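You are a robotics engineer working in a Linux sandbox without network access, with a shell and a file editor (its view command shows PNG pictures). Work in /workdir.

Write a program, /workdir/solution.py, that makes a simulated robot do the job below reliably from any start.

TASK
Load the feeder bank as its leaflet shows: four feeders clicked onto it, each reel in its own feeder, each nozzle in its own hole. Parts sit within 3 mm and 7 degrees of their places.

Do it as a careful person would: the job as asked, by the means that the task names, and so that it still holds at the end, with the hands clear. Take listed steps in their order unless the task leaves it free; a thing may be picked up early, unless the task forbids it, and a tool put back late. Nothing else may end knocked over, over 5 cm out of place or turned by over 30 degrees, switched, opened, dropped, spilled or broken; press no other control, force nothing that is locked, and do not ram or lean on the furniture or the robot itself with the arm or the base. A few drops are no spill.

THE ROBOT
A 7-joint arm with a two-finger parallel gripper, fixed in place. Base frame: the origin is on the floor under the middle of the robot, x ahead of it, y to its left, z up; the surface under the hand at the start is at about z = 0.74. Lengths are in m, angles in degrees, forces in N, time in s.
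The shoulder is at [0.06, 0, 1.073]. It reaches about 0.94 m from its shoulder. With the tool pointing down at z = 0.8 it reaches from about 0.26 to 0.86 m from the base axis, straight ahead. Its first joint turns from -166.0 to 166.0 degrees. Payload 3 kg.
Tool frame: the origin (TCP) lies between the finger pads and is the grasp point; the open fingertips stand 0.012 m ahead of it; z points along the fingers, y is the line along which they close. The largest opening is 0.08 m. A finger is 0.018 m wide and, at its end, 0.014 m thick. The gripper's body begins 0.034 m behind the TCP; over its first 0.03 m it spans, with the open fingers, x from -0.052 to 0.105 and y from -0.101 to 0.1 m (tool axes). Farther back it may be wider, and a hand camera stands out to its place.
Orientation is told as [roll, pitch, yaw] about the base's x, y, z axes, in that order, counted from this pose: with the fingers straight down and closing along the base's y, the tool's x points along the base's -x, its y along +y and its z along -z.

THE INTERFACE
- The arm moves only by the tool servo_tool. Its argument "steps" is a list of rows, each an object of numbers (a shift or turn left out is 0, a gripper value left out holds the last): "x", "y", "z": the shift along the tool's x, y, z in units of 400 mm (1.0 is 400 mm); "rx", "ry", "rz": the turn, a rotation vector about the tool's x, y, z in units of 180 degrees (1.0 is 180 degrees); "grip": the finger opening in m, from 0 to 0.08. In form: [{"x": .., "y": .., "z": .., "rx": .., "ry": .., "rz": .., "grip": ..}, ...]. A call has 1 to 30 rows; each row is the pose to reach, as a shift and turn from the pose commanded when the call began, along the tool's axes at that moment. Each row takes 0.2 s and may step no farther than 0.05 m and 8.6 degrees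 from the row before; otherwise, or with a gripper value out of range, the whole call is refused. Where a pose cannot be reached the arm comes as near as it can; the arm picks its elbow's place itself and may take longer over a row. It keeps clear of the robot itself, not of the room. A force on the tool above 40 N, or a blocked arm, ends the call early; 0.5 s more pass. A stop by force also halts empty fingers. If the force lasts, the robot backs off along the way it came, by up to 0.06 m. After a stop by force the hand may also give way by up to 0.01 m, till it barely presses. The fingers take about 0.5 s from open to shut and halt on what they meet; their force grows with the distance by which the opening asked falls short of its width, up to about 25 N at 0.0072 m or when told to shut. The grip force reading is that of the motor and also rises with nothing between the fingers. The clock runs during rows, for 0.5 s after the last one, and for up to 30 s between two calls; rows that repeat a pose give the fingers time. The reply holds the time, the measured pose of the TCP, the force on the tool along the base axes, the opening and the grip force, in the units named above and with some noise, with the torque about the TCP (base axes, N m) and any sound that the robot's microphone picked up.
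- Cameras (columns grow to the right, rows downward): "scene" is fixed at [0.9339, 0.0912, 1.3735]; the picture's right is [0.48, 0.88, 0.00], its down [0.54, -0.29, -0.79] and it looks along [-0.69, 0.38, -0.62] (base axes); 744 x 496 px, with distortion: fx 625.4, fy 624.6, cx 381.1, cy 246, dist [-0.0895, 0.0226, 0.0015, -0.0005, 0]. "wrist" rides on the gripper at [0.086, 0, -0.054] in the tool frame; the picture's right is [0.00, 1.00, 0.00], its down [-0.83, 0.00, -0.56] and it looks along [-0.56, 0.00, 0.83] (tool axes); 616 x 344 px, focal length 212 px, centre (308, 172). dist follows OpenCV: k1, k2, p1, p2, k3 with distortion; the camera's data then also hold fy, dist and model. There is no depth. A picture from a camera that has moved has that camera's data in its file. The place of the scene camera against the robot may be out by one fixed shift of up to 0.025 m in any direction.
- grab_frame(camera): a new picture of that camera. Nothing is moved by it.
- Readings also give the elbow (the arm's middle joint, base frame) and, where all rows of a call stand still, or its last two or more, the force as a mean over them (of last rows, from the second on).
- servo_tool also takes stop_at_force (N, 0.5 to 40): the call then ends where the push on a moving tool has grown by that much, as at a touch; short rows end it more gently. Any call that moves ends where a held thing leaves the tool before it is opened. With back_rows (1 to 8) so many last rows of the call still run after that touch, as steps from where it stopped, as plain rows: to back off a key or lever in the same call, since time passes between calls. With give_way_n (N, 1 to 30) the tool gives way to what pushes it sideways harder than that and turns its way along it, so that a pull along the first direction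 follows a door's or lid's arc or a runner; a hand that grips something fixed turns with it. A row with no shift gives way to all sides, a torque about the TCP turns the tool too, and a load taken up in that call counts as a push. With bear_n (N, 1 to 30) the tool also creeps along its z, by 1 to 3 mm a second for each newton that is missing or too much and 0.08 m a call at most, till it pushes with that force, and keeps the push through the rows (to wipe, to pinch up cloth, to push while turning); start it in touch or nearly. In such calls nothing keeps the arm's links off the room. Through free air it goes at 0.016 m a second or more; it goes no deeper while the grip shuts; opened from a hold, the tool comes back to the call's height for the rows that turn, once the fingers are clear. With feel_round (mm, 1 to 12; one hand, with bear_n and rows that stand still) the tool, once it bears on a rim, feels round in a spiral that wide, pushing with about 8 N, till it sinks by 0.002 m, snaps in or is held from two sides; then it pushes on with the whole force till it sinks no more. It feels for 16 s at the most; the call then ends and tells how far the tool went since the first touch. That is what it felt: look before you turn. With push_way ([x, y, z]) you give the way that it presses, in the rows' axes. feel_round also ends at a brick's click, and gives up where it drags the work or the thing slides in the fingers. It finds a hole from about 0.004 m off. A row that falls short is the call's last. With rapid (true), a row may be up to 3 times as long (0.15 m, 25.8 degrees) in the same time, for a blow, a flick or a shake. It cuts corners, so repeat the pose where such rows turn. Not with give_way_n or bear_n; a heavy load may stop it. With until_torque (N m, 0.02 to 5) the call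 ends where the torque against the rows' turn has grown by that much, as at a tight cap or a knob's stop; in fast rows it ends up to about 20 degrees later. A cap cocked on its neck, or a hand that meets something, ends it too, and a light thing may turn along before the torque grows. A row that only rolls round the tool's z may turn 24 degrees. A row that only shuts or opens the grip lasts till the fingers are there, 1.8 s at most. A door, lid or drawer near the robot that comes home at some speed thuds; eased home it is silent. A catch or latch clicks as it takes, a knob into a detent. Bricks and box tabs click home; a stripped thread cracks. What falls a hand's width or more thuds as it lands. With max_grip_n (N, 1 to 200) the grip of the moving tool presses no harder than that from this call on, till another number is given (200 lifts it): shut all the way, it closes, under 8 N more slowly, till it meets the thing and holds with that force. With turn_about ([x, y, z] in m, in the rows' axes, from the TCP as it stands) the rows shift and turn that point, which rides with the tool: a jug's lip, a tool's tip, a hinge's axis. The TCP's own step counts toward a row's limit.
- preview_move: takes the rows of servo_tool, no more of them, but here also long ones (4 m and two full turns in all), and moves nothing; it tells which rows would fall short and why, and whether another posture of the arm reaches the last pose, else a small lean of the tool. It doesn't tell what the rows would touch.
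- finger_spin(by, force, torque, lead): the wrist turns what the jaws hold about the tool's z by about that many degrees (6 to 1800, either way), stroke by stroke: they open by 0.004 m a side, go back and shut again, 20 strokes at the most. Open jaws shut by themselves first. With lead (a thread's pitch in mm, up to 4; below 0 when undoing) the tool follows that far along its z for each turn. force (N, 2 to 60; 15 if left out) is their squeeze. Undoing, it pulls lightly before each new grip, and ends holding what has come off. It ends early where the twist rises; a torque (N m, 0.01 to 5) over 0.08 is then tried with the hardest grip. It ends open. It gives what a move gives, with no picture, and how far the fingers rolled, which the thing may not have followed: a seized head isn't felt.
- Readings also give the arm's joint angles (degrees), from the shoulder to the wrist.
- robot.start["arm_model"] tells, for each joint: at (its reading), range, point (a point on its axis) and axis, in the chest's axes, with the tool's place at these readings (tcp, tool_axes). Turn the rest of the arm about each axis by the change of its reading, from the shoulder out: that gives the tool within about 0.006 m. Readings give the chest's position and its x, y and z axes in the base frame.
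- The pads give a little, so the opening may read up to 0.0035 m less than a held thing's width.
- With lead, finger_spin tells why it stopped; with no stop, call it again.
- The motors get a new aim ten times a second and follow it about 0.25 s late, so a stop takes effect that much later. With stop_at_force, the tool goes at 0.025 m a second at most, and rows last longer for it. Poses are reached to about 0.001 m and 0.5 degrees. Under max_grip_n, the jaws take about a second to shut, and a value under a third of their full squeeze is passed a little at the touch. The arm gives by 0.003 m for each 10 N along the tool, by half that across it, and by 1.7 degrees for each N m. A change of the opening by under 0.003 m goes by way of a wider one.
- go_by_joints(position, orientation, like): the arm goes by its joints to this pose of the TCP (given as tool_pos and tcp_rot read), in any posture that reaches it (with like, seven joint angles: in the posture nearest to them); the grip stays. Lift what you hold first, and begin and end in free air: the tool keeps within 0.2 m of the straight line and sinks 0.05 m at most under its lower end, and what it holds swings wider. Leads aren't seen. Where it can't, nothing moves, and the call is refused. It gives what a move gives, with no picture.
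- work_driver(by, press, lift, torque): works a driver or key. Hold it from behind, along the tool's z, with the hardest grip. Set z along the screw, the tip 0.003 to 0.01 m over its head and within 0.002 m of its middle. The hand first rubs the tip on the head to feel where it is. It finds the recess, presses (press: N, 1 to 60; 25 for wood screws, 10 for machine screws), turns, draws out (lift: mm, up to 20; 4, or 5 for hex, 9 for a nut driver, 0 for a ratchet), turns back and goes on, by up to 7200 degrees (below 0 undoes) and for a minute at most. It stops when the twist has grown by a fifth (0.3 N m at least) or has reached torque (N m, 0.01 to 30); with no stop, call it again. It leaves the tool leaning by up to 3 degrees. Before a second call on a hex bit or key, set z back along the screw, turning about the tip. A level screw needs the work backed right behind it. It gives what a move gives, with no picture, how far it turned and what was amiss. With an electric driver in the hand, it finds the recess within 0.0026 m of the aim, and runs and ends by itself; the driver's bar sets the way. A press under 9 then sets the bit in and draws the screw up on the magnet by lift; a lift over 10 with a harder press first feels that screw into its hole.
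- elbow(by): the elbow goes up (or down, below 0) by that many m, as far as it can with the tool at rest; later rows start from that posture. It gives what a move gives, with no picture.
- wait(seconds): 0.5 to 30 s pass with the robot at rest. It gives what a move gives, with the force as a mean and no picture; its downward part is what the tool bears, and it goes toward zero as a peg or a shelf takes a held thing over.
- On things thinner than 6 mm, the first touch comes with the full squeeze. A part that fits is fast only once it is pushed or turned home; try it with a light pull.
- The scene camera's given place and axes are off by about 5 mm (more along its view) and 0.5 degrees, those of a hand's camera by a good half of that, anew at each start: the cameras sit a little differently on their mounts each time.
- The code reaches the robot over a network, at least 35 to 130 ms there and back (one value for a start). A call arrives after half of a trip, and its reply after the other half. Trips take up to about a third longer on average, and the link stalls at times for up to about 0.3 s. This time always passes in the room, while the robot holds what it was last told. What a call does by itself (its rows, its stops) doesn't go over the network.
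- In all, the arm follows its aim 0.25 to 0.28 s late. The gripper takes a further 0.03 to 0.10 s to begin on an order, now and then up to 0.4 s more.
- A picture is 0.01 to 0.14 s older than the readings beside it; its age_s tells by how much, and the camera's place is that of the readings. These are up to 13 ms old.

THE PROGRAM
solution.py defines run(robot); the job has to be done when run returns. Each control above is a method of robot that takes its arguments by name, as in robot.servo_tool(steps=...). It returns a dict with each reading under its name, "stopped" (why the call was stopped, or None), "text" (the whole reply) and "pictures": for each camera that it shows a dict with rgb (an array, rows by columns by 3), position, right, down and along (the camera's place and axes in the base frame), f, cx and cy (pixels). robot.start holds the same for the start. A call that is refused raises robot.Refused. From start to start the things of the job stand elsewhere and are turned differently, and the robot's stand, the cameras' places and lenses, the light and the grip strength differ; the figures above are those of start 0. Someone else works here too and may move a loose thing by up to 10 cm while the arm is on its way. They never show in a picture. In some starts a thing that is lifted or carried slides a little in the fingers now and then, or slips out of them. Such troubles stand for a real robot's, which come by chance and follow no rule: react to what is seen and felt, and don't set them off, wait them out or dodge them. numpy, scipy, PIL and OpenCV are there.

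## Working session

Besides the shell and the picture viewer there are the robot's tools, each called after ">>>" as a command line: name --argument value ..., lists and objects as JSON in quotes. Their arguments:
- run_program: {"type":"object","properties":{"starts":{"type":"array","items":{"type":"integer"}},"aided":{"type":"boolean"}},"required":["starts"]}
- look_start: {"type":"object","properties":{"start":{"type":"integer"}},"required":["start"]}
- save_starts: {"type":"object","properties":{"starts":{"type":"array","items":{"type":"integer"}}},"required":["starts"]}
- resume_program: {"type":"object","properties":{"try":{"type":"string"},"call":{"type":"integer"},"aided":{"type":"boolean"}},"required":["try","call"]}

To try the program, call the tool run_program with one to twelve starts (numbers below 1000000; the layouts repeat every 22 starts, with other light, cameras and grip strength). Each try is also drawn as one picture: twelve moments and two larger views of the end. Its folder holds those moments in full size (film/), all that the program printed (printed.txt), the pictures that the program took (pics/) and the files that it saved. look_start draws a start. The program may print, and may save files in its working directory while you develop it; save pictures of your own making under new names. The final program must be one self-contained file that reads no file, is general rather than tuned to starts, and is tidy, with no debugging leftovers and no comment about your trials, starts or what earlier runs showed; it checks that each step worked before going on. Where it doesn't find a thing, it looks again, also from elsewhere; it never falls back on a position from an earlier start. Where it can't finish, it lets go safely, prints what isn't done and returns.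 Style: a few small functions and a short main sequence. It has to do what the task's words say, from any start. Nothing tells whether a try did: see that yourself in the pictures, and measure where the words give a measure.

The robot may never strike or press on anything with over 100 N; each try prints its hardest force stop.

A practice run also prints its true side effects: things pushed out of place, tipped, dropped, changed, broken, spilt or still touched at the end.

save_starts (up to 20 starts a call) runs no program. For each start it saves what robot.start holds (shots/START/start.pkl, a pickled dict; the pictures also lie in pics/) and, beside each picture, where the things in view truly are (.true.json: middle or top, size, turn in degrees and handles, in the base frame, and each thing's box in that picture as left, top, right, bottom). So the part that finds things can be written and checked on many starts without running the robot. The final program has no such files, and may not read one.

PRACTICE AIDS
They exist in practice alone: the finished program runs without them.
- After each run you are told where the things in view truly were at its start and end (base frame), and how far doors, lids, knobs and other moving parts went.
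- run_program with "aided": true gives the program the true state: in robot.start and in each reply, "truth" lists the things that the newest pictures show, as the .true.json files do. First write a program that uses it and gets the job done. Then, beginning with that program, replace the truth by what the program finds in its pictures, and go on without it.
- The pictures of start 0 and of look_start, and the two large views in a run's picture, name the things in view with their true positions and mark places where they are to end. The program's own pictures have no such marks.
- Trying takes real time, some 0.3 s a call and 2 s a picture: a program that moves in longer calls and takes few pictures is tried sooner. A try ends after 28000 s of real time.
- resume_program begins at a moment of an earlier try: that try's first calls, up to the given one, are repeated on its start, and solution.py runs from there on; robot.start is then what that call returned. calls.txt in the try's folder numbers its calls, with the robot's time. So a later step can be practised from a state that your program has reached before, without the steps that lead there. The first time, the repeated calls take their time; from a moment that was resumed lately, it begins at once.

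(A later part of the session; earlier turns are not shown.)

View /workdir/runs/069_start150/film.png

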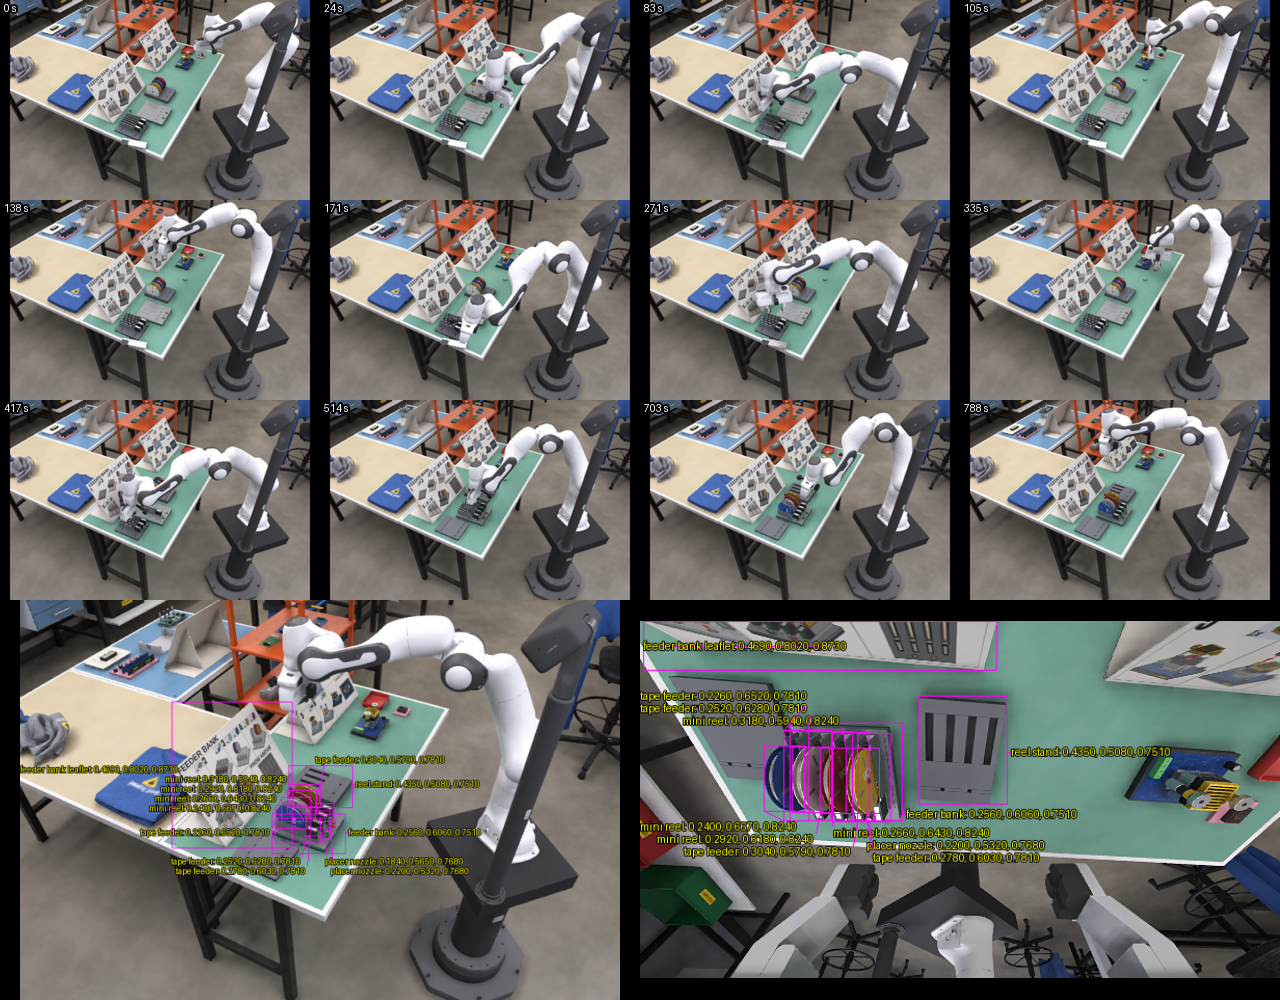

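```bash
cd /workdir; sed -n 1,480p solution.py
```

```text
import contextlib
import copy
import dataclasses
import itertools
import re
import warnings
from collections import Counter, namedtuple

import cv2
import numpy as np
from scipy import ndimage
from scipy.spatial.transform import Rotation

MM = 0.001
TABLE = 0.74


def shift(x=0.0, y=0.0, z=0.0):
    pose = np.eye(4)
    pose[:3, 3] = x, y, z
    return pose


def turn(x=0.0, y=0.0, z=0.0):
    """The turn by a rotation vector in degrees."""
    pose = np.eye(4)
    pose[:3, :3] = cv2.Rodrigues(np.radians([float(x), float(y), float(z)]))[0]
    return pose


def inv(pose):
    return np.linalg.inv(pose)


def apply(pose, points):
    return np.asarray(points) @ pose[:3, :3].T + pose[:3, 3]


def rotvec(pose):
    return np.degrees(cv2.Rodrigues(pose[:3, :3])[0][:, 0])


def heading(vector):
    return np.degrees(np.arctan2(vector[1], vector[0]))


def level(pose, rest):
    """The pose set flat on the table, resting in a given way."""
    return shift(*pose[:2, 3], TABLE) @ turn(z=heading(pose[:3, 0])) @ rest


DOWN = turn(y=180)


def box(x, y, z):
    """A box between the given limits (mm), as a pose whose axes are as long as its half sides."""
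    limits = np.array([x, y, z], float) * MM
    return shift(*limits.mean(1)) @ np.diag([*np.ptp(limits, axis=1) / 2, 1])


def gaps(these, those, exact=30):
    """How far (mm) each of these boxes stays from the nearest of those; only a lower bound beyond `exact`."""
    a, b = np.array(these)[:, None, :3], np.array(those)[None, :, :3]
    apart = (np.abs(a[..., 3] - b[..., 3]) - np.abs(a[..., :3]).sum(-1) - np.abs(b[..., :3]).sum(-1)).max(-1)
    i, j = np.nonzero(apart < exact * MM)
    a, b = a[i, 0].swapaxes(1, 2), b[0, j].swapaxes(1, 2)
    sides = np.concatenate([a[:, :3], b[:, :3]], 1)
    axes = np.concatenate([sides, np.cross(a[:, :3, None], b[:, None, :3]).reshape(-1, 9, 3)], 1)
    axes /= np.linalg.norm(axes, axis=2, keepdims=True) + 1e-15
    spans = np.abs(axes @ sides.swapaxes(1, 2)).sum(2)
    apart[i, j] = np.where(spans > 1e-4, np.abs(axes @ (b - a)[:, 3, :, None])[..., 0] - spans, -1).max(1)
    return apart.min(1) / MM


TABLE_TOP = shift(z=TABLE) @ box((-1500, 1500), (-1500, 1500), (-500, 0))
HAND = [box((-24, 24), (-101, 101), (-65, -34)), box((-32, 32), (-105, 105), (-150, -65)),
        box((-52, -24), (-19, 19), (-80, -34)), box((66, 106), (-17, 17), (-80, -35)),
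        box((24, 80), (-8, 8), (-105, -58)), box((-55, 55), (-60, 60), (-200, -100)),
        box((-70, 70), (-70, 70), (-290, -170))]


def fingers(opening):
    half = opening / MM / 2
    return [box((-9, 9), (side * half, side * (half + thick)), length)
            for side in (-1, 1) for thick, length in ((14, (-8, 13)), (19, (-18, -8)), (27, (-34, -18)))]


class Chain:
    """The arm's kinematics, from the model that the robot gives."""

    def __init__(self, start):
        model = start["arm_model"]
        chest = shift(*start["chest position"])
        chest[:3, :3] = np.transpose(start["chest axes"])
        self.zero = np.array(model["at"])
        self.low, self.high = np.transpose(model["range"]) + [[3], [-3]]
        self.points = np.c_[apply(chest, model["point"]), np.ones(7)]
        self.axes = np.array(model["axis"]) @ chest[:3, :3].T
        self.axes /= np.linalg.norm(self.axes, axis=1, keepdims=True)
        self.twists = np.zeros((7, 4, 4))
        self.twists[:, :3, :3] = np.cross(np.eye(3), self.axes[:, None])
        self.twists[:, :3, 3] = np.cross(self.points[:, :3], self.axes)
        self.tool = chest @ shift(*model["tcp"])
        self.tool[:3, :3] = Rotation.from_matrix(chest[:3, :3] @ np.transpose(model["tool_axes"])).as_matrix()

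    def forward(self, joints):
        """The tool's pose, and a point on each joint's axis and that axis."""
        angles = np.radians(joints - self.zero)[:, None, None]
        steps = np.eye(4) + np.sin(angles) * self.twists + (1 - np.cos(angles)) * self.twists @ self.twists
        links = np.array(list(itertools.accumulate(steps, np.matmul)))[:, :3]
        return (np.r_[links[-1], [[0, 0, 0, 1]]] @ self.tool, (links @ self.points[..., None])[..., 0],
                (links[..., :3] @ self.axes[..., None])[..., 0])

    def solve(self, goal, near=None):
        """Joint angles for a tool pose, elbow up or close to `near`; None if out of reach."""
        bearing = heading(goal[:3, 3] - self.points[0, :3])
        roll = bearing - heading(goal[:3, 1]) + 90
        middle = (self.low[6] + self.high[6]) / 2
        joints = np.array([bearing, 20, 0, 115, 0, 50, (roll - middle + 180) % 360 - 180 + middle] if near is None else near)
        for _ in range(40):
            joints = np.clip(joints, self.low, self.high)
            pose, points, axes = self.forward(joints)
            error = np.r_[(goal - pose)[:3, 3] / MM, 3 * rotvec(goal @ inv(pose))]
            if np.abs(error).max() < 0.05:
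                return joints
            ease = np.array([.3, 1, .2, 1, .4, 1, 1]) * np.clip(self.slack(joints) / 15, 0.1, 1)
            slope = np.r_[np.radians(np.cross(axes, pose[:3, 3] - points)).T / MM, 3 * axes.T] * ease
            step = ease * (slope.T @ np.linalg.solve(slope @ slope.T + 0.01 * np.eye(6), error))
            joints = joints + step / max(1, np.abs(step).max() / 25)
        return None

    def slack(self, joints):
        return np.minimum(joints - self.low, self.high - joints)

    def forearm(self, joints):
        elbow, wrist = self.forward(joints)[1][[3, 5]]
        frame = shift(*elbow)
        frame[:3, :3] = np.linalg.svd([wrist - elbow])[2].T
        length = (wrist - elbow) @ frame[:3, 0] / MM
        return frame @ box((0, length + 60 * np.sign(length)), (-70, 70), (-70, 70))

    def strain(self, joints):
        """Grows as the joints near their limits and the elbow straightens."""
        tight = np.maximum(1 - self.slack(joints) / 15, 0).sum()
        return tight + 2 * tight ** 2 + max(0, 55 - joints[3]) / 10 + abs(joints[2]) / 90


class Trouble(Exception):
    """A step did not work out."""


class Arm:
    """Moves the tool, and keeps track of what it holds and of how many feeders it has heard click in and not out."""

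    GIVE = np.array([0.15, 0.15, 0.3]) * MM

    def __init__(self, robot):
        self.robot, self.chain, self.clicks = robot, Chain(robot.start), 0
        self.held = self.grasp = self.origin = None
        self.note(robot.start)

    def note(self, reply):
        self.pose = shift(*reply["tool_pos"])
        self.pose[:3, :3] = Rotation.from_euler("xyz", reply["tcp_rot"], degrees=True).as_matrix()
        self.pose = self.pose @ DOWN
        self.opening, self.force = reply["gripper_width"], np.array(reply["force"])
        self.joints, self.stopped = np.array(reply["joint angles"]), reply["stopped"]
        heard = " ".join(re.findall("heard.*", reply["text"]))
        self.clicks += heard.count("snap") - heard.count("pop")
        if self.held:
            self.held.pose = self.pose @ inv(self.grasp.pose)
            if self.opening < 0.85 * self.grasp.width or "left the tool" in (self.stopped or ""):
                lost, self.held = self.held, None
                raise Trouble(f"the {lost.name} is not between the fingers")

    def bearing(self):
        """The hand's bearing, kept short of the mast that stands on the robot's base."""
        return np.clip(heading(self.pose[:3, 3]), -80, 80)

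    def bulk(self):
        """The boxes that ride with the tool, in its frame."""
        return HAND + fingers(self.opening) + (self.held.boxes(inv(self.grasp.pose)) if self.held else [])

    def jump(self, goal, joints=None):
        """Goes to a pose by the joints, which lands more exactly than a straight line does."""
        joints = self.chain.solve(goal, self.joints) if joints is None else joints
        if joints is None:
            raise Trouble("a pose is out of reach")
        with warnings.catch_warnings(action="ignore"):
            angles = Rotation.from_matrix((goal @ DOWN)[:3, :3]).as_euler("xyz", degrees=True)
        self.note(self.robot.go_by_joints(position=goal[:3, 3].tolist(), orientation=angles.tolist(),
                                          like=joints.tolist()))
        if self.stopped:
            raise Trouble("the arm was stopped on its way")

    def swing(self, posture):
        for joints in np.linspace(self.joints, posture, int(np.abs(posture - self.joints).max() / 45) + 2)[1:]:
            self.jump(self.chain.forward(joints)[0], joints)

    def creep(self, goal, step=0.005):
        """Goes straight to a pose in short exact steps, and tells whether nothing was in the way."""
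        way = (goal - self.pose)[:3, 3]
        for left in np.linspace(1, 0, int(np.linalg.norm(way) / step + 0.9) + 1)[1:]:
            try:
                self.jump(shift(*-way * left) @ goal)
            except self.robot.Refused:
                self.slide((goal - self.pose)[:3, 3] - way * left, stop_at_force=8)
            if self.stopped or np.linalg.norm(self.force) > 6:
                return False
        return True

    def slide(self, way, step=0.005, **options):
        """Shifts the tool smoothly along a way given in the base's axes, and tells whether it ran to its end."""
        count = min(29, int(np.linalg.norm(way) / step)) + 1
        row = np.array(way) @ self.pose[:3, :3] / 0.4 / count
        self.note(self.robot.servo_tool(steps=[dict(zip("xyz", (row * k).tolist())) for k in range(1, count + 1)],
                                        **options))
        return not self.stopped

    def bear(self, force, depth):
        """Sinks slowly, by a given depth at most, until it pushes with a force."""
        self.slide([0, 0, -depth], 0.001, stop_at_force=force)

    def feel(self):
        """Feels round on a rim for the hole, and sinks into it."""
        self.note(self.robot.servo_tool(steps=[{}] * 10, bear_n=10, feel_round=4, push_way=(-self.pose[2, :3]).tolist()))

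    def ease(self, load):
        """Takes all strain off the arm but a downward load (N)."""
        axes = self.pose[:3, :3]
        self.slide(axes @ (self.GIVE * ((self.force - [0, 0, load]) @ axes)))

    def grip(self, opening, force=60):
        self.note(self.robot.servo_tool(steps=[{"grip": float(min(opening, 0.08))}] * 2, max_grip_n=force))

    def raised(self, pose, height, near):
        """The pose lifted to a height, drawn in or out as far as the reach demands, and its joint angles."""
        for inward in sorted(np.arange(-10, 8) / 50, key=abs):
            lifted = shift(*-inward * pose[:2, 3], max(height - pose[2, 3], 0)) @ pose
            joints = self.chain.solve(lifted, near)
            if joints is not None:
                return lifted, joints
        raise Trouble("the hand cannot be raised")

    def clears(self, start, end, obstacles):
        """Whether the swing between two postures keeps well clear of the obstacles."""
        riding = self.bulk()
        for joints in np.linspace(start, end, int(np.abs(end - start).max() / 2) + 2):
            pose = self.chain.forward(joints)[0]
            if gaps([pose @ part for part in riding] + [self.chain.forearm(joints)], obstacles).min() < 25:
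                return False
        return True

    def travel(self, goal, obstacles):
        """Goes up as far as the obstacles demand, across, and down to a pose in free air."""
        posture = self.chain.solve(goal)
        for height in np.arange(0.84, 1.25, 0.03):
            (top, start), (over, end) = self.raised(self.pose, height, self.joints), self.raised(goal, height, posture)
            if self.clears(start, end, obstacles + [TABLE_TOP]):
                self.creep(top, 0.06)
                self.swing(end)
                if self.creep(goal, 0.04):
                    return
                break
        raise Trouble("the way is blocked")

    def unpark(self, goal, obstacles):
        """Sets out for a pose; by way of the rear and over the top if the arm is parked round the far side of the mast."""
        try:
            self.travel(goal, obstacles)
        except self.robot.Refused:
            if self.pose[0, 3] < 0:
                self.slide([-0.15, 0.1, 0.05], 0.02)
                for posture in ((30, -20, 150, 75, 0, 50, 0), (30, 15, 150, 35, 0, 50, 0), (30, 15, 0, 35, 0, 50, 0)):
                    self.swing(np.array(posture))


# marks: convex parts, each with the channel that shows its outline; boxes: its bulk; rests: how it can lie on a level
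Shape = namedtuple("Shape", "marks boxes rests")


def block(x, y, z):
    return np.array(list(itertools.product(x, y, z)), float) * MM


def disc(radius, z, x=0, y=0):
    rim = radius * np.exp(1j * np.radians(np.arange(0, 360, 10)))
    return np.array([(x + p.real, y + p.imag, height) for height in z for p in rim]) * MM


def slab(width, depth, height):
    size = (-width / 2, width / 2), (-depth / 2, depth / 2), (-height, 0)
    return Shape([("grey", block(*size)), ("dark", block(*size))], [box(*size)], [shift(z=height * MM)])


def reel(colour):
    return Shape([(colour, apply(turn(y=90), disc(50, flange))) for flange in ((-5.5, -4.5), (4.5, 5.5))],
                 [box((-5.5, 5.5), (-10, 10), (-10, 10))]
                 + [turn(x=angle) @ box((-5.5, 5.5), (-47, 47), (-20, 20)) for angle in range(0, 180, 45)],
                 [shift(z=0.051), shift(z=0.0055) @ turn(y=90)])


def nozzle(colour):
    return Shape([(colour, disc(7.8, (10, 18))), ("light", disc(4, (31,))), ("dark", np.r_[disc(1, (0,)), disc(3, (10,))])],
                 [box((-7, 7), (-7, 7), (10, 18)), box((-4, 4), (-4, 4), (6, 32)), box((-2, 2), (-2, 2), (0, 6))],
                 [np.eye(4), shift(z=0.008) @ turn(x=98) @ shift(z=-0.014)])


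LANES = (-54, -18, 18, 54)
SIDES = (-1, 1)
LEAN = turn(x=-28.4)
LATCH = ("green", block((-6, 6), (-76.3,), (19, 37.5)))
SHAPES = {
    "bank": Shape([("grey", block((-78, 78), (-95, 95), (0,)))]
                  + [("dark", disc(radius, (0,), x, -79)) for x in (-24, 24) for radius in (7.8, 2.8)]
                  + [("dark", disc(radius, (0,), x, y)) for x in LANES for radius, y in ((2.6, -42), (1.8, 58))],
                  [box((-78, 78), (-95, 95), (-22, 0))], [shift(z=0.022)]),
    "leaflet": Shape([("white", apply(LEAN, block((-210, 210), (0,), (0, 297)))),
                      ("dark", apply(LEAN, block((86, 171), (0,), (13, 116))))],
                     [LEAN @ box((-210, 210), (0, 4), (0, 297)), LEAN @ box((-210, 210), (0, 90), (0, 220))], [np.eye(4)]),
    "feeder stand": slab(140, 170, 13),
    "reel stand": slab(136, 186, 23),
    "feeder": Shape([("light", block((-4.5, 4.5), (-71.2, -41), (46,)))]
                    + [("dark", block((side * 8.4,), (-75, -32.7), (12.5, 45.5))) for side in SIDES]
                    + [("grey", block((side * 9,), (-74.5, 76), (0, 44.5))) for side in SIDES]
                    + [("light", block((side * 7.3, side * 9.2), (-33, 76), (43.5,))) for side in SIDES],
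                    [box((-9, 9), (-75, 76), (0, 44)), box((-8.5, 8.5), (-76, -33), (12, 46))]
                    + [box((-2.5, 2.5), (y - 2.5, y + 2.5), (-8, 0)) for y in (-55, 45)],
                    [shift(z=0.076) @ turn(x=-90) @ shift(z=-0.022)]
                    + [shift(z=0.009) @ turn(y=side * 90) @ shift(z=-0.022) for side in SIDES]),
    **{colour + " reel": reel(colour) for colour in ("blue", "red", "yellow", "white")},
    **{colour + " nozzle": nozzle(colour) for colour in ("green", "orange")},
}

# A feeder as it shows between the fingers: by marks that do not depend on what lies behind it, the small ones counted twice
LABEL, *SIDE_MARKS = SHAPES["feeder"].marks
ROLLERS = [("dark", apply(turn(y=90), disc(2.5, (-6, 6), -27.5, y))) for y in (-17.3, 61.6)]
SHAPES["held feeder"] = Shape(2 * [LABEL, *ROLLERS] + [mark for mark in SIDE_MARKS if mark[0] != "grey"],
                              [SHAPES["feeder"].boxes[1], box((-9, 9), (-75, 76), (0, 22))], [])

# For a fallen part. blobs: channel, size, place on the part (mm), how many to try; angles: ranges of yaw, pitch and roll
Cues = namedtuple("Cues", "blobs faces angles")
CUES = {
    "feeder": Cues([("green", 0.008, (0, -76, 28), 4), ("dark", 0.014, (0, -54, 29), 10)],
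                   [("dark", block((-8.4, 8.4), (-75.5, -32.7), (12.5, 45.5))), LABEL, LATCH]
                   + [("edge", corners) for channel, corners in SIDE_MARKS if channel == "grey"],
                   [(0, 360), (-45, 45), (0, 360)]),
    **{name: Cues([(name.split()[0], 0.03, (0, 0, 0), 4)], shape.marks, [(0, 360), (0, 0), (0, 90)])
       for name, shape in SHAPES.items() if name.endswith("reel")},
    **{name: Cues([(name.split()[0], 0.008, (0, 0, 14), 2)], shape.marks, [(0, 360), (60, 110), (0, 0)])
       for name, shape in SHAPES.items() if name.endswith("nozzle")},
}
PLACES = ([("feeder", shift(x * MM, 0.013)) for x in (-18, 18, -54, 54)]
          + [(colour + " reel", shift(x * MM, 0.0345, 0.062))
             for colour, x in (("white", -18), ("blue", -54), ("yellow", 54), ("red", 18))]
          + [(colour + " nozzle", shift(x * MM, -0.079, -0.010)) for colour, x in (("green", -24), ("orange", 24))])


def on_its_side(shape, pose):
    return shape is SHAPES["feeder"] and abs(pose[2, 0]) > 0.7


def on_end(shape, pose):
    return shape is SHAPES["feeder"] and pose[2, 1] < -0.9


def marks(shape, pose):
    """The shape's marks in a pose. A feeder's metal shows bright where it faces up, and dark where it mirrors the mat."""
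    found = shape.marks
    if on_its_side(shape, pose):
        side = (9 * np.sign(pose[2, 0]),)
        found = found[1:5] + [("light", block(side, (-32, 76), (0, 44.5))), ("light", block(side, (-74.5, -32), (0, 12)))]
    elif on_end(shape, pose):
        found = found[:3] + [LATCH, ("dark", block((-9, 9), (-75, 76), (0, 44.5))), ("light", block((-9, 9), (-75,), (0, 12)))]
    return [(channel, apply(pose, corners)) for channel, corners in found]


class Thing:
    def __init__(self, name, pose):
        self.name, self.kind, self.shape, self.pose = name, name.split()[-1], SHAPES[name], pose
        self.support = self.in_view = 0

    def boxes(self, pose=None):
        return [(self.pose if pose is None else pose) @ part for part in self.shape.boxes]

    def middle(self):
        return self.boxes()[0][:3, 3]


MAT = np.array([0.665, 0.935, 0.79])
HUES = {"red": (20, 12, 0.15), "orange": (57, 8, 0.2), "yellow": (78, 7, 0.25), "green": (168, 12, 0.38),
        "blue": (255, 20, 0.1)}
CHROMA = np.array([1 + 0.5j, -1 + 0.5j, -1j])


def mat_colour(rgb):
    """The colour of the green mat in this light; None if little of it shows."""
    green = np.abs(np.log(rgb + 8.0) @ CHROMA + 0.33) < 0.2
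    return np.median(rgb[green], 0) if green.mean() > 0.03 else None


def channels(rgb, mat):
    """Brightness and how much each pixel looks like each colour, with the mat as the reference."""
    log = np.log(cv2.GaussianBlur(rgb.astype("f4"), (0, 0), 0.5) * (MAT / mat) + 0.065)
    light, chroma = log.mean(-1) / 0.35, log @ CHROMA
    found = {"light": light, "edge": light, "dark": -light, "grey": np.clip(1.15 - np.abs(chroma) / 0.27, 0, 1),
             "mat": np.clip(2 - np.abs(chroma + 0.33) / 0.06, 0, 1),
             "white": np.clip(1.6 - np.abs(chroma - 0.02 - 0.1j) / 0.06, 0, 1) * np.clip(light + 2.5, 0, 1)}
    for name, (hue, width, least) in HUES.items():
        off = np.abs(np.angle(chroma * np.exp(-1j * np.radians(hue)), deg=True))
        found[name] = np.clip((np.abs(chroma) - least) / 0.3, 0, 1) * np.clip(2 - off / width, 0, 1)
    return {name: image.astype("f4") for name, image in found.items()}


class View:
    """A picture from the hand's camera, blank where the hand is in the way."""

    def __init__(self, picture, hand, opening, mount, mat):
        self.hand, self.pose, self.focal = hand, hand @ mount, picture["f"]
        self.centre = np.array([picture["cx"], picture["cy"]]) - 0.5
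        self.images = channels(picture["rgb"], mat)
        blank = np.zeros(picture["rgb"].shape[:2], "u1")
        for part in fingers(opening):
            corners = self.project(apply(hand @ part, block(*[(-1000, 1000)] * 3)))
            cv2.fillConvexPoly(blank, cv2.convexHull(corners.astype("i4")), 1)
        blank[-24:] = 1
        for image in self.images.values():
            image[cv2.dilate(blank, np.ones((9, 9))) > 0] = np.nan

    def lens(self, local):
        return (self.focal * local[..., :2] / np.maximum(local[..., 2:], 0.005) + self.centre).astype("f4")

    def project(self, points):
        return self.lens(apply(inv(self.pose), points))

    def sample(self, channel, points):
        return cv2.remap(self.images[channel], self.project(points), None, cv2.INTER_LINEAR, borderValue=np.nan)

    def flatten(self, channel, cells, size):
        """The channel on a plane, given as the matrix that takes (column, row, 1) to a point in the room."""
        lens = np.c_[np.eye(3, 2) * self.focal, [*self.centre, 1]]
        return cv2.warpPerspective(self.images[channel], lens @ inv(self.pose)[:3] @ cells, (size, size),
                                   flags=cv2.INTER_LINEAR | cv2.WARP_INVERSE_MAP, borderValue=np.nan)


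def hidden(points, eye, boxes):
    """Which points lie behind one of the boxes."""
    boxes = np.array(boxes)
    back = inv(boxes)
    reach = np.maximum(1 - 1.2 * MM / np.linalg.norm(boxes[:, :3, :3], axis=1), 0.1)[:, None]
    start = points @ back[:, :3, :3].swapaxes(1, 2) + back[:, None, :3, 3]
    way = (eye - points) @ back[:, :3, :3].swapaxes(1, 2) + 1e-12
    ends = np.sort([(-reach - start) / way, (reach - start) / way], axis=0)
    return (np.maximum(ends[0].max(-1), 0) < np.minimum(ends[1].min(-1), 1)).any(0)


def outline(corners, eye, spacing):
    """Points along a convex part's outline as seen from the eye, and the way inward at each."""
    rays = corners - eye
    frame = np.linalg.svd(rays.mean(0)[None])[2]
    flat = rays @ frame[1:].T / np.abs(rays @ frame[:1].T)
    ring = corners[cv2.convexHull(flat.astype("f4"), returnPoints=False)[:, 0]]
    sides = np.roll(ring, -1, 0) - ring
    lengths = np.linalg.norm(sides, axis=1)
    count = int(np.clip(lengths.sum() / spacing, 8, 60))
    along = np.interp((np.arange(count) + 0.5) / count * lengths.sum(), np.r_[0, lengths.cumsum()], range(len(ring) + 1))
    side = along.astype(int)
    points = ring[side] + sides[side] * (along % 1)[:, None]
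    inward = np.cross(sides[side], points - eye)
    inward *= np.sign(((corners.mean(0) - points) * inward).sum(1, keepdims=True) + 1e-18)
    return points, inward / np.linalg.norm(inward, axis=1, keepdims=True)


def edges(thing, view, others, reach):
    """Rows of: a point of the outline, the way inward, how far that way the picture has the edge, its strength."""
    eye, rows, steps = view.pose[:3, 3], [], np.linspace(-1, 1, 21)
    for channel, corners in marks(thing.shape, thing.pose):
        points, inward = outline(corners, eye, 3 * MM)
        pixel = np.linalg.norm(points - eye, axis=1) / view.focal
        span = np.maximum(reach, 2.5 * pixel)
```

```bash
cd /workdir; sed -n 481,950p solution.py
```

```text
        line = points[:, None] + inward[:, None] * (span[:, None] * steps)[..., None]
        tap = (inward * np.maximum(pixel, reach / 5)[:, None])[:, None]
        rise = view.sample(channel, line + tap) - view.sample(channel, line - tap)
        weight = np.nan_to_num(np.maximum(rise, 0) + 1e-6) * (1 - 0.6 * steps ** 2)
        near = np.abs(steps - steps[weight.argmax(1), None]) < 0.35
        peak = np.nan_to_num(np.maximum(rise, 0) + 1e-6) ** 2 * near
        offset = span * (peak @ steps) / (peak.sum(1) + 1e-20)
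        strength = np.clip(np.where(near, rise, -1).max(1) / 0.7, 0, 1)
        rows.append(np.c_[points, inward, offset, strength, pixel][np.isfinite(rise[:, 7:14]).all(1)])
    rows = np.concatenate(rows)
    rows[:, 7] = np.nan_to_num(rows[:, 7])
    return rows[~hidden(rows[:, :3], eye, thing.boxes() + others)]


def taps(parts, boxes, eye, spacing, wide):
    """Along the outlines that the eye sees: the channel, and a point inside, one outside and one deeper inside."""
    names, triples = [], []
    for channel, corners in parts:
        points, inward = outline(corners, eye, spacing * (1 + (channel == "edge")))
        room = ((corners.mean(0) - points) * inward).sum(1, keepdims=True)
        seen = ~hidden(points, eye, boxes) & (points[:, 2] < 0.12)
        triples += list(np.stack([points + np.minimum(room, k * wide) * inward for k in (1, -1, 3)], 1)[seen])
        names += [channel] * seen.sum()
    return np.array(names, str), np.reshape(triples, (-1, 3, 3))


def nudge(step):
    return shift(*step[:3]) @ turn(*np.degrees(step[3:]))


SNUG = (1, 1, 0.3, 0.1, 0.1, 1)
FLAT = (20, 20, 0.3, 0.1, 0.1, 15)
FREE = (20, 20, 5, 5, 5, 15)


def fit(thing, views, others, spread=FLAT, reach=8, mount_spread=(0,) * 6, frame=np.eye(4)):
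    """Moves the thing onto its edges in the views, and returns the share of its outline that they confirm.

    The spreads (mm, degrees) tell how far the thing, along the frame's axes, and the camera's mount may be off.
    """
    scale = np.r_[spread, mount_spread] * np.tile(np.repeat([MM, np.radians(1)], 3), 2)
    middle = shift(*thing.middle() - frame[:3, 3]) @ frame
    start, mount, state = thing.pose, inv(views[0].hand) @ views[0].pose, np.zeros(12)
    for span in np.geomspace(reach, 1.5, 5) * MM:
        rows = [edges(thing, view, others, span) for view in views]
        slopes = []
        for view, seen in zip(views, rows):
            points, inward, axes = seen[:, :3], seen[:, 3:6], view.pose[:3, :3]
            slopes.append(np.c_[inward @ frame[:3, :3], np.cross(points - thing.middle(), inward) @ frame[:3, :3],
                                -inward @ axes, -np.cross(points - view.pose[:3, 3], inward) @ axes])
        offset, strength, pixel = np.concatenate(rows)[:, 6:].T
        slopes, step = np.concatenate(slopes) * scale, np.zeros(12)
        for noise in np.geomspace(np.maximum(span, pixel), np.maximum(span / 4, pixel / 2), 5):
            weight = strength ** 2 / (1 + ((offset - slopes @ step) / noise) ** 2) ** 2 / (2 * noise) ** 2
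            step = np.linalg.solve(slopes.T * weight @ slopes + np.eye(12), slopes.T @ (weight * offset) - state)
        state += step
        thing.pose = middle @ nudge((state * scale)[:6]) @ inv(middle) @ start
        for view in views:
            view.pose = view.hand @ mount @ nudge((state * scale)[6:])
    close = np.abs(offset - slopes @ step) < np.maximum(pixel, MM)
    thing.support, thing.in_view = (strength * close).sum() / (len(offset) + 15), len(offset)
    return thing.support


class Map:
    """The views laid over one another on level planes round a point of the table."""

    CELL = 3 * MM
    MARGIN = 84

    def __init__(self, views, centre, radius, bench=None):
        self.views, self.planes, self.size = views, {}, int(2 * radius / self.CELL)
        self.corner = np.array([centre[0] - radius, centre[1] - radius, TABLE])
        points = np.dstack(np.indices((self.size,) * 2)) * self.CELL + self.corner[:2]
        self.reachable = (np.linalg.norm(points, axis=2) < 1.0) & (not bench or bench.inset(points) > -0.08)

    def plane(self, channel, level):
        if (channel, level) not in self.planes:
            origin = self.corner + np.array([-self.MARGIN, -self.MARGIN, level]) * self.CELL
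            cells = np.c_[[0, self.CELL, 0, 0], [self.CELL, 0, 0, 0], [*origin, 1]]
            layers = np.array([view.flatten(channel, cells, self.size + 2 * self.MARGIN) for view in self.views])
            self.planes[channel, level] = np.nansum(layers, 0) / np.maximum(np.isfinite(layers).sum(0, "f4"), 1)
        return self.planes[channel, level]

    def window(self, channel, i, j, level):
        i, j = i + self.MARGIN, j + self.MARGIN
        return self.plane(channel, level)[i:i + self.size, j:j + self.size]

    def guesses(self, shape, rest, count, others):
        """The likeliest poses, clear of the other boxes, of a shape that rests in a given way."""
        eyes = np.array([(0, 0, 4), (2, 1, 3), (-1, 2, 3), (-2, -1, 3), (1, -2, 3)]) * 0.1
        seen = [taps(marks(shape, rest), [rest @ part for part in shape.boxes], eye, 20 * MM, 3.5 * MM) for eye in eyes]
        (names, pairs), found = map(np.concatenate, zip(*seen)), []
        chosen = np.linspace(0, len(names) - 1, 100).astype(int)
        for yaw in np.linspace(0, 360, int(np.abs(pairs[..., :2]).max() / MM) // 4 * 4, endpoint=False):
            cells = np.round(apply(turn(z=yaw), pairs) / self.CELL).astype(int).tolist()
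            score = sum(np.minimum(self.window(names[k], *cells[k][0]) - self.window(names[k], *cells[k][1]), 0.7)
                        for k in chosen)
            peaks = np.argwhere((score == cv2.dilate(score, np.ones((7, 7)))) & self.reachable)
            for i, j in peaks[np.argsort(-score[tuple(peaks.T)])[:3 * count]]:
                found.append((score[i, j], shift(*self.corner + [i * self.CELL, j * self.CELL, 0]) @ turn(z=yaw) @ rest))
        kept = []
        for _, pose in sorted(found, key=lambda entry: -entry[0]):
            if len(kept) < count and not any(alike(pose, other, 0.015, 25) for other in kept):
                if gaps([pose @ shape.boxes[0]], others + [TABLE_TOP])[0] > -8:
                    kept.append(pose)
        return kept

    def blobs(self, channel, size, others):
        """The points, clear of the boxes, where the views agree best on a spot of a given size."""
        volume = np.stack([self.window(channel, 0, 0, level) for level in range(40)], -1)
        blur = np.array([1, 1, 0]) * size / self.CELL
        volume = ndimage.gaussian_filter(volume, blur / 2) - ndimage.gaussian_filter(volume, blur * 1.2)
        peaks = np.argwhere((volume == ndimage.maximum_filter(volume, 3)) & self.reachable[..., None])
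        points = self.corner + peaks[np.argsort(-volume[tuple(peaks.T)])[:300]] * self.CELL
        return points[gaps([shift(*point) @ box(*[(-1, 1)] * 3) for point in points], others) > 3]


class Bench:
    """Where the views show the bare mat, on a coarse grid, and the mat's outline."""

    STEPS = np.arange(-35, 35) * 0.02

    def __init__(self, views, centre):
        self.views = views
        self.cells = np.stack(np.meshgrid(self.STEPS, self.STEPS, TABLE), -1).reshape(-1, 3) + [*centre, 0]
        columns = self.cells[:, None] + np.outer(range(15), [0, 0, 0.02])
        self.free = np.any([view.sample("mat", columns) > 0.3 for view in views], 0)
        bare = self.patches(self.free[:, 0])
        labels = ndimage.label(ndimage.binary_dilation(bare, iterations=3))[0] * bare
        largest = self.cells[labels.ravel() == np.bincount(labels[bare], minlength=1).argmax()]
        self.corners = cv2.boxPoints(cv2.minAreaRect(largest[:, :2].astype("f4")))

    def patches(self, mask):
        """The mask as a grid, without its specks."""
        return ndimage.binary_opening(mask.reshape(len(self.STEPS), -1), np.ones((2, 2)))

    def inset(self, points):
        """How far inside the mat's edge the points lie."""
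        sides = np.roll(self.corners, -1, 0) - self.corners
        return ((points[..., None, :2] - self.corners) * sides / np.hypot(*sides.T)[:, None]).sum(-1).min(-1)

    def clutter(self, known):
        """Columns over what stands on the mat besides the known boxes, each up to where a view sees past it."""
        grown = [part @ np.diag([*1 + 0.012 / np.linalg.norm(part[:3, :3], axis=0), 1]) for part in known]
        strange = np.any([(view.sample("mat", self.cells[None])[0] < 0.3) & ~hidden(self.cells, view.pose[:3, 3], grown)
                          for view in self.views], 0)
        taken = self.patches(strange & ~self.free[:, 0] & (self.inset(self.cells) > 0.01)).ravel()
        return [shift(*cell) @ box((-15, 15), (-15, 15), (0, 20 * np.argmax([*levels, True]) + 10))
                for cell, levels in zip(self.cells[taken], self.free[taken]) if np.hypot(*cell[:2]) < 1.1]


class Hunt:
    """A search for a part that may have fallen into any pose, by trying very many of them."""

    EYES = Rotation.random(200, 0).apply([0, 0, 0.35])

    def __init__(self, name, views, cores):
        self.shape, self.cues, self.views, self.cores = SHAPES[name], CUES[name], views, cores
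        seen = [taps(self.cues.faces, self.shape.boxes, eye, 7 * MM, self.cues.blobs[0][1] / 4 + 2 * MM) for eye in self.EYES]
        chosen = [np.linspace(0, len(names) - 1, 48).astype(int) for names, _ in seen]
        self.names, self.points = (np.array([entry[k][rows] for entry, rows in zip(seen, chosen)]) for k in (0, 1))
        self.channels = np.unique(self.names)

    def contrast(self, poses, view):
        """How well the faces stand out in a view. The "edge" ones may be lighter or darker, but have to be plain."""
        local = inv(view.pose) @ poses
        side = (inv(local)[:, :3, 3] @ self.EYES.T).argmax(1)
        points = self.points[side].reshape(len(poses), -1, 3) @ local[:, :3, :3].swapaxes(1, 2) + local[:, None, :3, 3]
        pixels, height = view.lens(points), len(view.images["light"])
        layer = np.searchsorted(self.channels, self.names)[side].repeat(3, 1)
        pixels[..., 1] = np.clip(pixels[..., 1], -1, height - 1) + height * layer
        stack = np.vstack([view.images[channel] for channel in self.channels])
        values = cv2.remap(stack, pixels, None, cv2.INTER_LINEAR, borderValue=np.nan)
        step, ripple = (np.clip(values[:, ::3] - values[:, k::3], -0.7, 0.7) for k in (1, 2))
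        return np.nansum(np.where((self.names == "edge")[side], np.abs(step) - np.abs(ripple), step), 1) / 48

    def rate(self, states, place):
        """The poses and scores for rows of: where a place on the part is, and the part's yaw, pitch and roll."""
        poses = np.tile(np.eye(4), (len(states), 1, 1))
        poses[:, :3, :3], poses[:, :3, 3] = Rotation.from_euler("ZXY", states[:, 3:], True).as_matrix(), states[:, :3]
        poses = poses @ shift(*-np.array(place) * MM)
        free = gaps(poses @ self.shape.boxes[0], self.cores, 0) > -6
        scores = np.full(len(poses), -1.0)
        if free.any():
            scores[free] = np.mean([self.contrast(poses[free], view) for view in self.views], 0)
        return poses, scores

    def around(self, point, size, place):
        """The best pose with a place on the part near a point."""
        random, span = np.random.default_rng(0), np.ptp(self.cues.angles, axis=1)
        states = np.c_[random.normal(point, size / 4, (12000, 3)), random.uniform(*np.transpose(self.cues.angles), (12000, 3))]
        poses, scores = self.rate(states, place)
        for keep, tries, scale in ((100, 40, 8), (40, 60, 6), (15, 100, 4), (6, 150, 2)):
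            steps = random.normal(size=(keep, tries, 6)) * scale * random.random((keep, tries, 1))
            steps *= np.r_[[size / 20] * 3, np.array([1, 1, 2]) * (span > 0)]
            steps[:, 0] = 0
            states = (states[np.argsort(-scores)[:keep], None] + steps).reshape(-1, 6)
            poses, scores = self.rate(states, place)
            best = scores.reshape(keep, tries).argmax(1) + tries * np.arange(keep)
            states, poses, scores = states[best], poses[best], scores[best]
        return poses[scores.argmax()]

    def guesses(self, area, others):
        """The best pose round each of the likeliest spots on a map that are clear of the other boxes."""
        return [self.around(point, size, place) for channel, size, place, count in self.cues.blobs
                for point in area.blobs(channel, size, others + [TABLE_TOP])[:count]]


def alike(pose, other, distance, angle):
    move = inv(pose) @ other
    return np.linalg.norm(move[:3, 3]) < distance and np.trace(move) - 2 > 2 * np.cos(np.radians(angle))


STOCK = {"bank": 1, "leaflet": 1, "feeder stand": 1, "reel stand": 1, **Counter(name for name, _ in PLACES)}
SURE = {"bank": 0.45, "leaflet": 0.46, "stand": 0.44, "feeder": 0.38, "reel": 0.42, "nozzle": 0.42}
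SLOTS = {"feeder": ("feeder stand", shift()), "reel": ("reel stand", shift(y=0.031, z=0.03))}
RING = [(0.52, -25, 0), (0.52, 0, 0), (0.52, 25, 0), (0.74, 18, 180), (0.74, 0, 180), (0.74, -18, 180)]
MOUNT = (5, 5, 8, 0.5, 0.5, 0.5)
UNSEEN = shift(z=TABLE) @ box((-1500, 1500), (-1500, 1500), (0, 280))


def overhead(radius, bearing, yaw=0):
    return turn(z=bearing) @ shift(radius, 0, TABLE + 0.33) @ turn(z=yaw) @ DOWN


def sure(thing):
    """The share of its outline that has to show for a thing to count as found."""
    return 0.52 if on_its_side(thing.shape, thing.pose) or on_end(thing.shape, thing.pose) else SURE[thing.kind]


def settled(thing):
    """The thing's pose; a feeder that is nearly flat on the table is taken to be exactly so."""
    flats = [level(thing.pose @ inv(rest), rest) for rest in thing.shape.rests if thing.kind == "feeder"]
    return next((flat for flat in flats if alike(flat, thing.pose, 0.003, 4)), thing.pose)


class Scene:
    """The things on the table, as the hand's camera has shown them."""

    def __init__(self, arm):
        self.arm, self.things, self.clutter, self.views = arm, [], [], []
        self.bank = self.bench = self.map = self.mat = self.suspect = None
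        self.calibrated = self.fresh = False
        picture = arm.robot.start["pictures"]["wrist"]
        camera = shift(*picture["position"])
        camera[:3, :3] = np.transpose([picture[axis] for axis in ("right", "down", "along")])
        self.mount = inv(arm.pose) @ camera

    def named(self, name):
        return [thing for thing in self.things if thing.name == name]

    def bulk(self, *but):
        return [part for thing in self.things if thing not in but for part in thing.boxes()]

    def obstacles(self, *but):
        return self.bulk(*but) + self.clutter

    def cores(self):
        return [thing.boxes()[0] for thing in self.things] + [card.boxes()[1] for card in self.named("leaflet")] + [TABLE_TOP]

    def snap(self):
        picture = self.arm.robot.grab_frame(camera="wrist")["pictures"]["wrist"]
        if self.mat is None:
            self.mat = mat_colour(picture["rgb"])
        return View(picture, self.arm.pose, self.arm.opening, self.mount, MAT * 150 if self.mat is None else self.mat)

    def look_from(self, poses, obstacles):
        """Views from those of the poses that the hand can get to."""
        for pose in poses:
            if self.arm.chain.solve(pose) is not None and gaps([pose @ part for part in HAND], obstacles).min() > 30:
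                with contextlib.suppress(self.arm.robot.Refused):
                    self.arm.travel(pose, obstacles)
                    yield self.snap()

    def look_closely(self, point):
        """Views of a point from close by and from several sides."""
        poses = [shift(*point) @ turn(z=heading(point) + yaw) @ turn(y=pitch) @ DOWN @ shift(z=-0.18)
                 for yaw, pitch in ((180, 0), (90, 30), (-90, 30), (0, 30))]
        return self.look_from(poses, self.obstacles() + [shift(z=-0.13 if self.named("leaflet") else 0) @ UNSEEN])

    def sweep(self):
        """Looks along the table, outward from the hand's bearing, until the bank shows."""
        bearing, shape = self.arm.bearing(), SHAPES["bank"]
        poses = [overhead(radius, bearing + offset) for radius in (0.58, 0.74) for offset in (0, -35, 35, -70, 70)]
        self.arm.unpark(poses[0], [UNSEEN])
        for view in self.look_from(poses, [UNSEEN]):
            for guess in Map([view], self.arm.pose[:2, 3], 0.33).guesses(shape, shape.rests[0], 3, [TABLE_TOP]):
                bank = Thing("bank", guess)
                if fit(bank, [view], [], (20, 20, 10, 0.5, 0.5, 15)) > 0.6:
                    return Thing("bank", level(bank.pose, shape.rests[0]))
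        raise Trouble("the bank is not to be seen")

    def chart(self):
        self.bench = Bench(self.views, self.bank.pose[:2, 3])
        self.map = Map(self.views, self.bank.pose[:2, 3], 0.5, self.bench)

    def calibrate(self):
        """Works out how the camera sits on the hand: from the bank seen from afar, then from close by."""
        fit(self.bank, self.views, [], FLAT, 10, MOUNT)
        self.find("leaflet", [])
        self.views += itertools.islice(self.look_closely(self.bank.pose[:3, 3]), 3)
        for reach in (6, 3):
            self.calibrated = fit(self.bank, self.views, [], FLAT, reach, MOUNT) > 0.6
        if not self.calibrated:
            self.bank, self.things = None, []
            raise Trouble("the views of the bank do not agree")
        self.mount = inv(self.views[0].hand) @ self.views[0].pose
        self.chart()

    def slots(self, name):
        """The poses in which the bank and the stands would hold a part."""
        poses = [self.bank.pose @ place for part, place in PLACES if part == name]
        stand, place = SLOTS.get(name.split()[-1], (None, None))
        return poses + [holder.pose @ turn(z=yaw) @ shift(x * MM) @ place
                        for holder in self.named(stand) for yaw in (0, 180) for x in (-51, -17, 17, 51)]

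    def leanings(self, name, suspect):
        """The poses of a part that leans over in or beside a free slot near the site of a mishap."""
        core = SHAPES[name].boxes[0]
        poses = [slot @ shift(x, 0, core[2, 3]) @ turn(y=roll * side) @ shift(z=-core[2, 3])
                 for slot in self.slots(name) if np.linalg.norm((slot - suspect.pose)[:2, 3]) < 0.15
                 for x, roll, side in itertools.product((-0.011, 0, 0.011), (15, 35, 55), SIDES)]
        return [pose for pose in poses if gaps([pose @ core], self.cores())[0] > -8]

    def accept(self, name, poses, spread, stale, doubt=1.0):
        """Takes in the best of these poses that the views bear out."""
        candidates = [Thing(name, pose) for pose in poses if name in self.missing()]
        for thing in candidates:
            fit(thing, self.views, self.bulk() + stale, spread)
        for thing in sorted(candidates, key=lambda thing: -thing.support / sure(thing)):
            shown = thing.support > doubt * sure(thing) and thing.in_view > 20 * len(thing.shape.marks)
            sunk = thing.kind == "reel" and gaps(thing.boxes(), [TABLE_TOP]).min() < -5
            apart = gaps(thing.boxes()[:1], self.cores())[0] > (-8 if thing.kind == "stand" else -4)
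            foreign = any(np.linalg.norm(column[:2, 3] - thing.middle()[:2]) < 0.015 for column in self.clutter)
            if shown and apart and not sunk and not foreign and name in self.missing():
                thing.pose = settled(thing)
                self.things.append(thing)

    def find(self, name, before, thorough=True):
        """Looks for the things of one name: in the slots and where they were; if thorough, on all level ground too."""
        shape, part = SHAPES[name], name in dict(PLACES)
        spread, former = FREE if part else FLAT, [thing.pose for thing in before if thing.name == name]
        stale = [bulk for thing in before if thing.name != name and not self.named(thing.name) for bulk in thing.boxes()]
        self.accept(name, self.slots(name), FLAT, stale, 0.8)
        if name.endswith("nozzle") and any(np.linalg.norm((self.slots(name)[0] - pose)[:3, 3]) < 0.003 for pose in former):
            self.accept(name, self.slots(name), SNUG, stale, 0.42)
        self.accept(name, former, spread, stale, 1.0 if name.endswith("stand") else 1.25)
        for height in (0, 0.022, 0.013, 0.066) if part else (0,):
            if thorough and name in self.missing():
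                others = self.cores() + self.clutter
                guesses = [self.map.guesses(shape, shift(z=height) @ rest, 6, others) for rest in shape.rests]
                self.accept(name, sum(guesses, former), spread, stale)
        if thorough:
            self.accept(name, former, spread, stale, 0.8)

    def search(self, suspect):
        """Looks closely round the site of a mishap, where parts may now lie in any pose."""
        site = suspect.pose[:2, 3] * min(1, 0.75 / np.hypot(*suspect.pose[:2, 3]))
        self.views += self.look_closely([*site, TABLE + 0.025])
        trust = {thing: fit(thing, self.views, self.bulk(thing), FLAT, 3) / sure(thing) for thing in self.named(suspect.name)}
        doubtful = sorted(trust, key=trust.get)[:1]
        self.things = [thing for thing in self.things if thing not in doubtful]
        for name in CUES:
            if name in self.missing():
                area = Map(self.views, suspect.pose[:2, 3], 0.18, self.bench)
                poses = Hunt(name, self.views, self.cores()).guesses(area, self.obstacles())
                poses += [thing.pose for thing in doubtful if thing.name == name]
                leaning = self.leanings(name, suspect)
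                for guesses, doubt in ((poses, 1.15), (leaning, 1.05), (poses, 0.85), (leaning, 0.9)):
                    self.accept(name, guesses, FREE, [], doubt)

    def missing(self):
        return [name for name, count in STOCK.items() if len(self.named(name)) < count]

    def survey(self):
        """Finds all things afresh, and looks again from elsewhere while any is missing."""
        self.arm.grip(0.08)
        self.bank, self.fresh = self.bank or self.sweep(), True
        before, self.things, self.views = self.things or [self.bank], [], []
        for twist in (0, 70, -70):
            poses = [overhead(radius, heading(self.bank.middle()) + offset, yaw + twist) for radius, offset, yaw in RING]
            self.views += self.look_from(poses, [UNSEEN])
            self.chart()
            if not self.calibrated:
                self.calibrate()
            for thorough, name in itertools.product((False, True), self.missing()):
                self.find(name, before, thorough)
                self.bank = (self.named("bank") or [self.bank])[0]
            if self.suspect and twist == 0:
                self.search(self.suspect)
            if not self.missing():
                self.clutter = self.clutter if self.suspect else self.bench.clutter(self.bulk())
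                return

    def confirm(self, thing, view, slack=0.005):
        """Fits a thing anew in a close view, which has to show it about where it was thought to be."""
        seen = Thing(thing.name, thing.pose)
        fit(seen, [view], self.bulk(thing), (3, 3, 0.3, 0.1, 0.1, 3), 5)
        if seen.in_view < 12:
            return thing.pose
        if seen.support < 0.65 * sure(thing) or np.linalg.norm(seen.middle() - thing.middle()) > slack:
            raise Trouble(f"the {thing.name} is not where it should be")
        return seen.pose

    def free_spots(self, thing):
        """The roomiest points on the mat within easy reach, each with a cost."""
        mat = (self.map.window("mat", 0, 0, 0) > 0.5).astype("u1")
        room = cv2.distanceTransform(mat, cv2.DIST_L2, 5) * Map.CELL / MM
        cells = np.argwhere(room[::10, ::10] > 25) * 10
        points = self.map.corner + np.c_[cells, 0 * cells[:, 0]] * Map.CELL
        apart = gaps([shift(*point) @ box((-1, 1), (-1, 1), (0, 150)) for point in points], self.obstacles(thing), 200)
        costs = 60 / np.clip(np.minimum(apart, room[tuple(cells.T)]), 1, 120) + 60 / np.clip(apart, 1, 200)
        costs += 30 * (np.hypot(*points.T[:2]) - 0.58) ** 2
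        spots = []
        for k in np.argsort(costs):
            if all(np.linalg.norm(points[k] - other) > 0.05 for _, other in spots):
                spots.append((costs[k], points[k]))
        return spots[:8]


@dataclasses.dataclass
class Grasp:
    """The tool's pose in a thing's frame, the width there, how unwelcome this hold is, and the hold it swings into."""

    pose: np.ndarray
    width: float
    cost: float
    then: object = None


Move = namedtuple("Move", "cost thing grasp goal")
BACK = 0.06
HOVER = 0.05
FLIPS = (90, -90)


def across(y, z, lean, flip):
    """The tool's pose where it grips across a thing's x axis, at y and z (mm)."""
    return shift(0, y * MM, z * MM) @ turn(x=lean) @ turn(z=flip) @ DOWN


def dip(lean):
    """How far (mm) a leaning fingertip reaches below the TCP."""
    return 13 * np.cos(np.radians(lean)) + 9 * np.sin(np.radians(abs(lean)))


def pinch(roll, skew, depth, flip):
    """A hold on a sloping reel: one fingertip reaches under the rim, askew to the reel, and the other bears on its face."""
    width = (11 + depth * np.sin(np.radians(skew))) / np.cos(np.radians(skew)) * MM
    rim = turn(z=180) @ turn(x=roll) @ shift(-0.0055, 0, 0.05) @ turn(y=skew)
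    return Grasp(rim @ shift(width / 2, 0, (12 - depth) * MM) @ turn(z=flip) @ DOWN, width, 4 + skew / 12 - depth / 2, HANGING)


def collar(tilt, then=None):
    """A hold on a nozzle's collar, with the stem tilted toward the camera."""
    return Grasp(across(0, 14, -tilt, 90) @ shift(-0.002, 0, -0.008), 0.0155, 0, then)


def askew(grasps):
    """These holds, and each with the hand tipped to either side, for a thing that rights itself as the fingers shut."""
    return grasps + [Grasp(grasp.pose @ turn(x=angle), grasp.width + abs(angle) / 2 * MM, grasp.cost + 1 + abs(angle) / 7, grasp)
                     for grasp in grasps for angle in (-28, -14, 14, 28)]


def usable(name, grasps):
    return [grasp for grasp in grasps
            if gaps([grasp.pose @ part for part in HAND + fingers(grasp.width + 3 * MM)], SHAPES[name].boxes).min() > 0.3]
```

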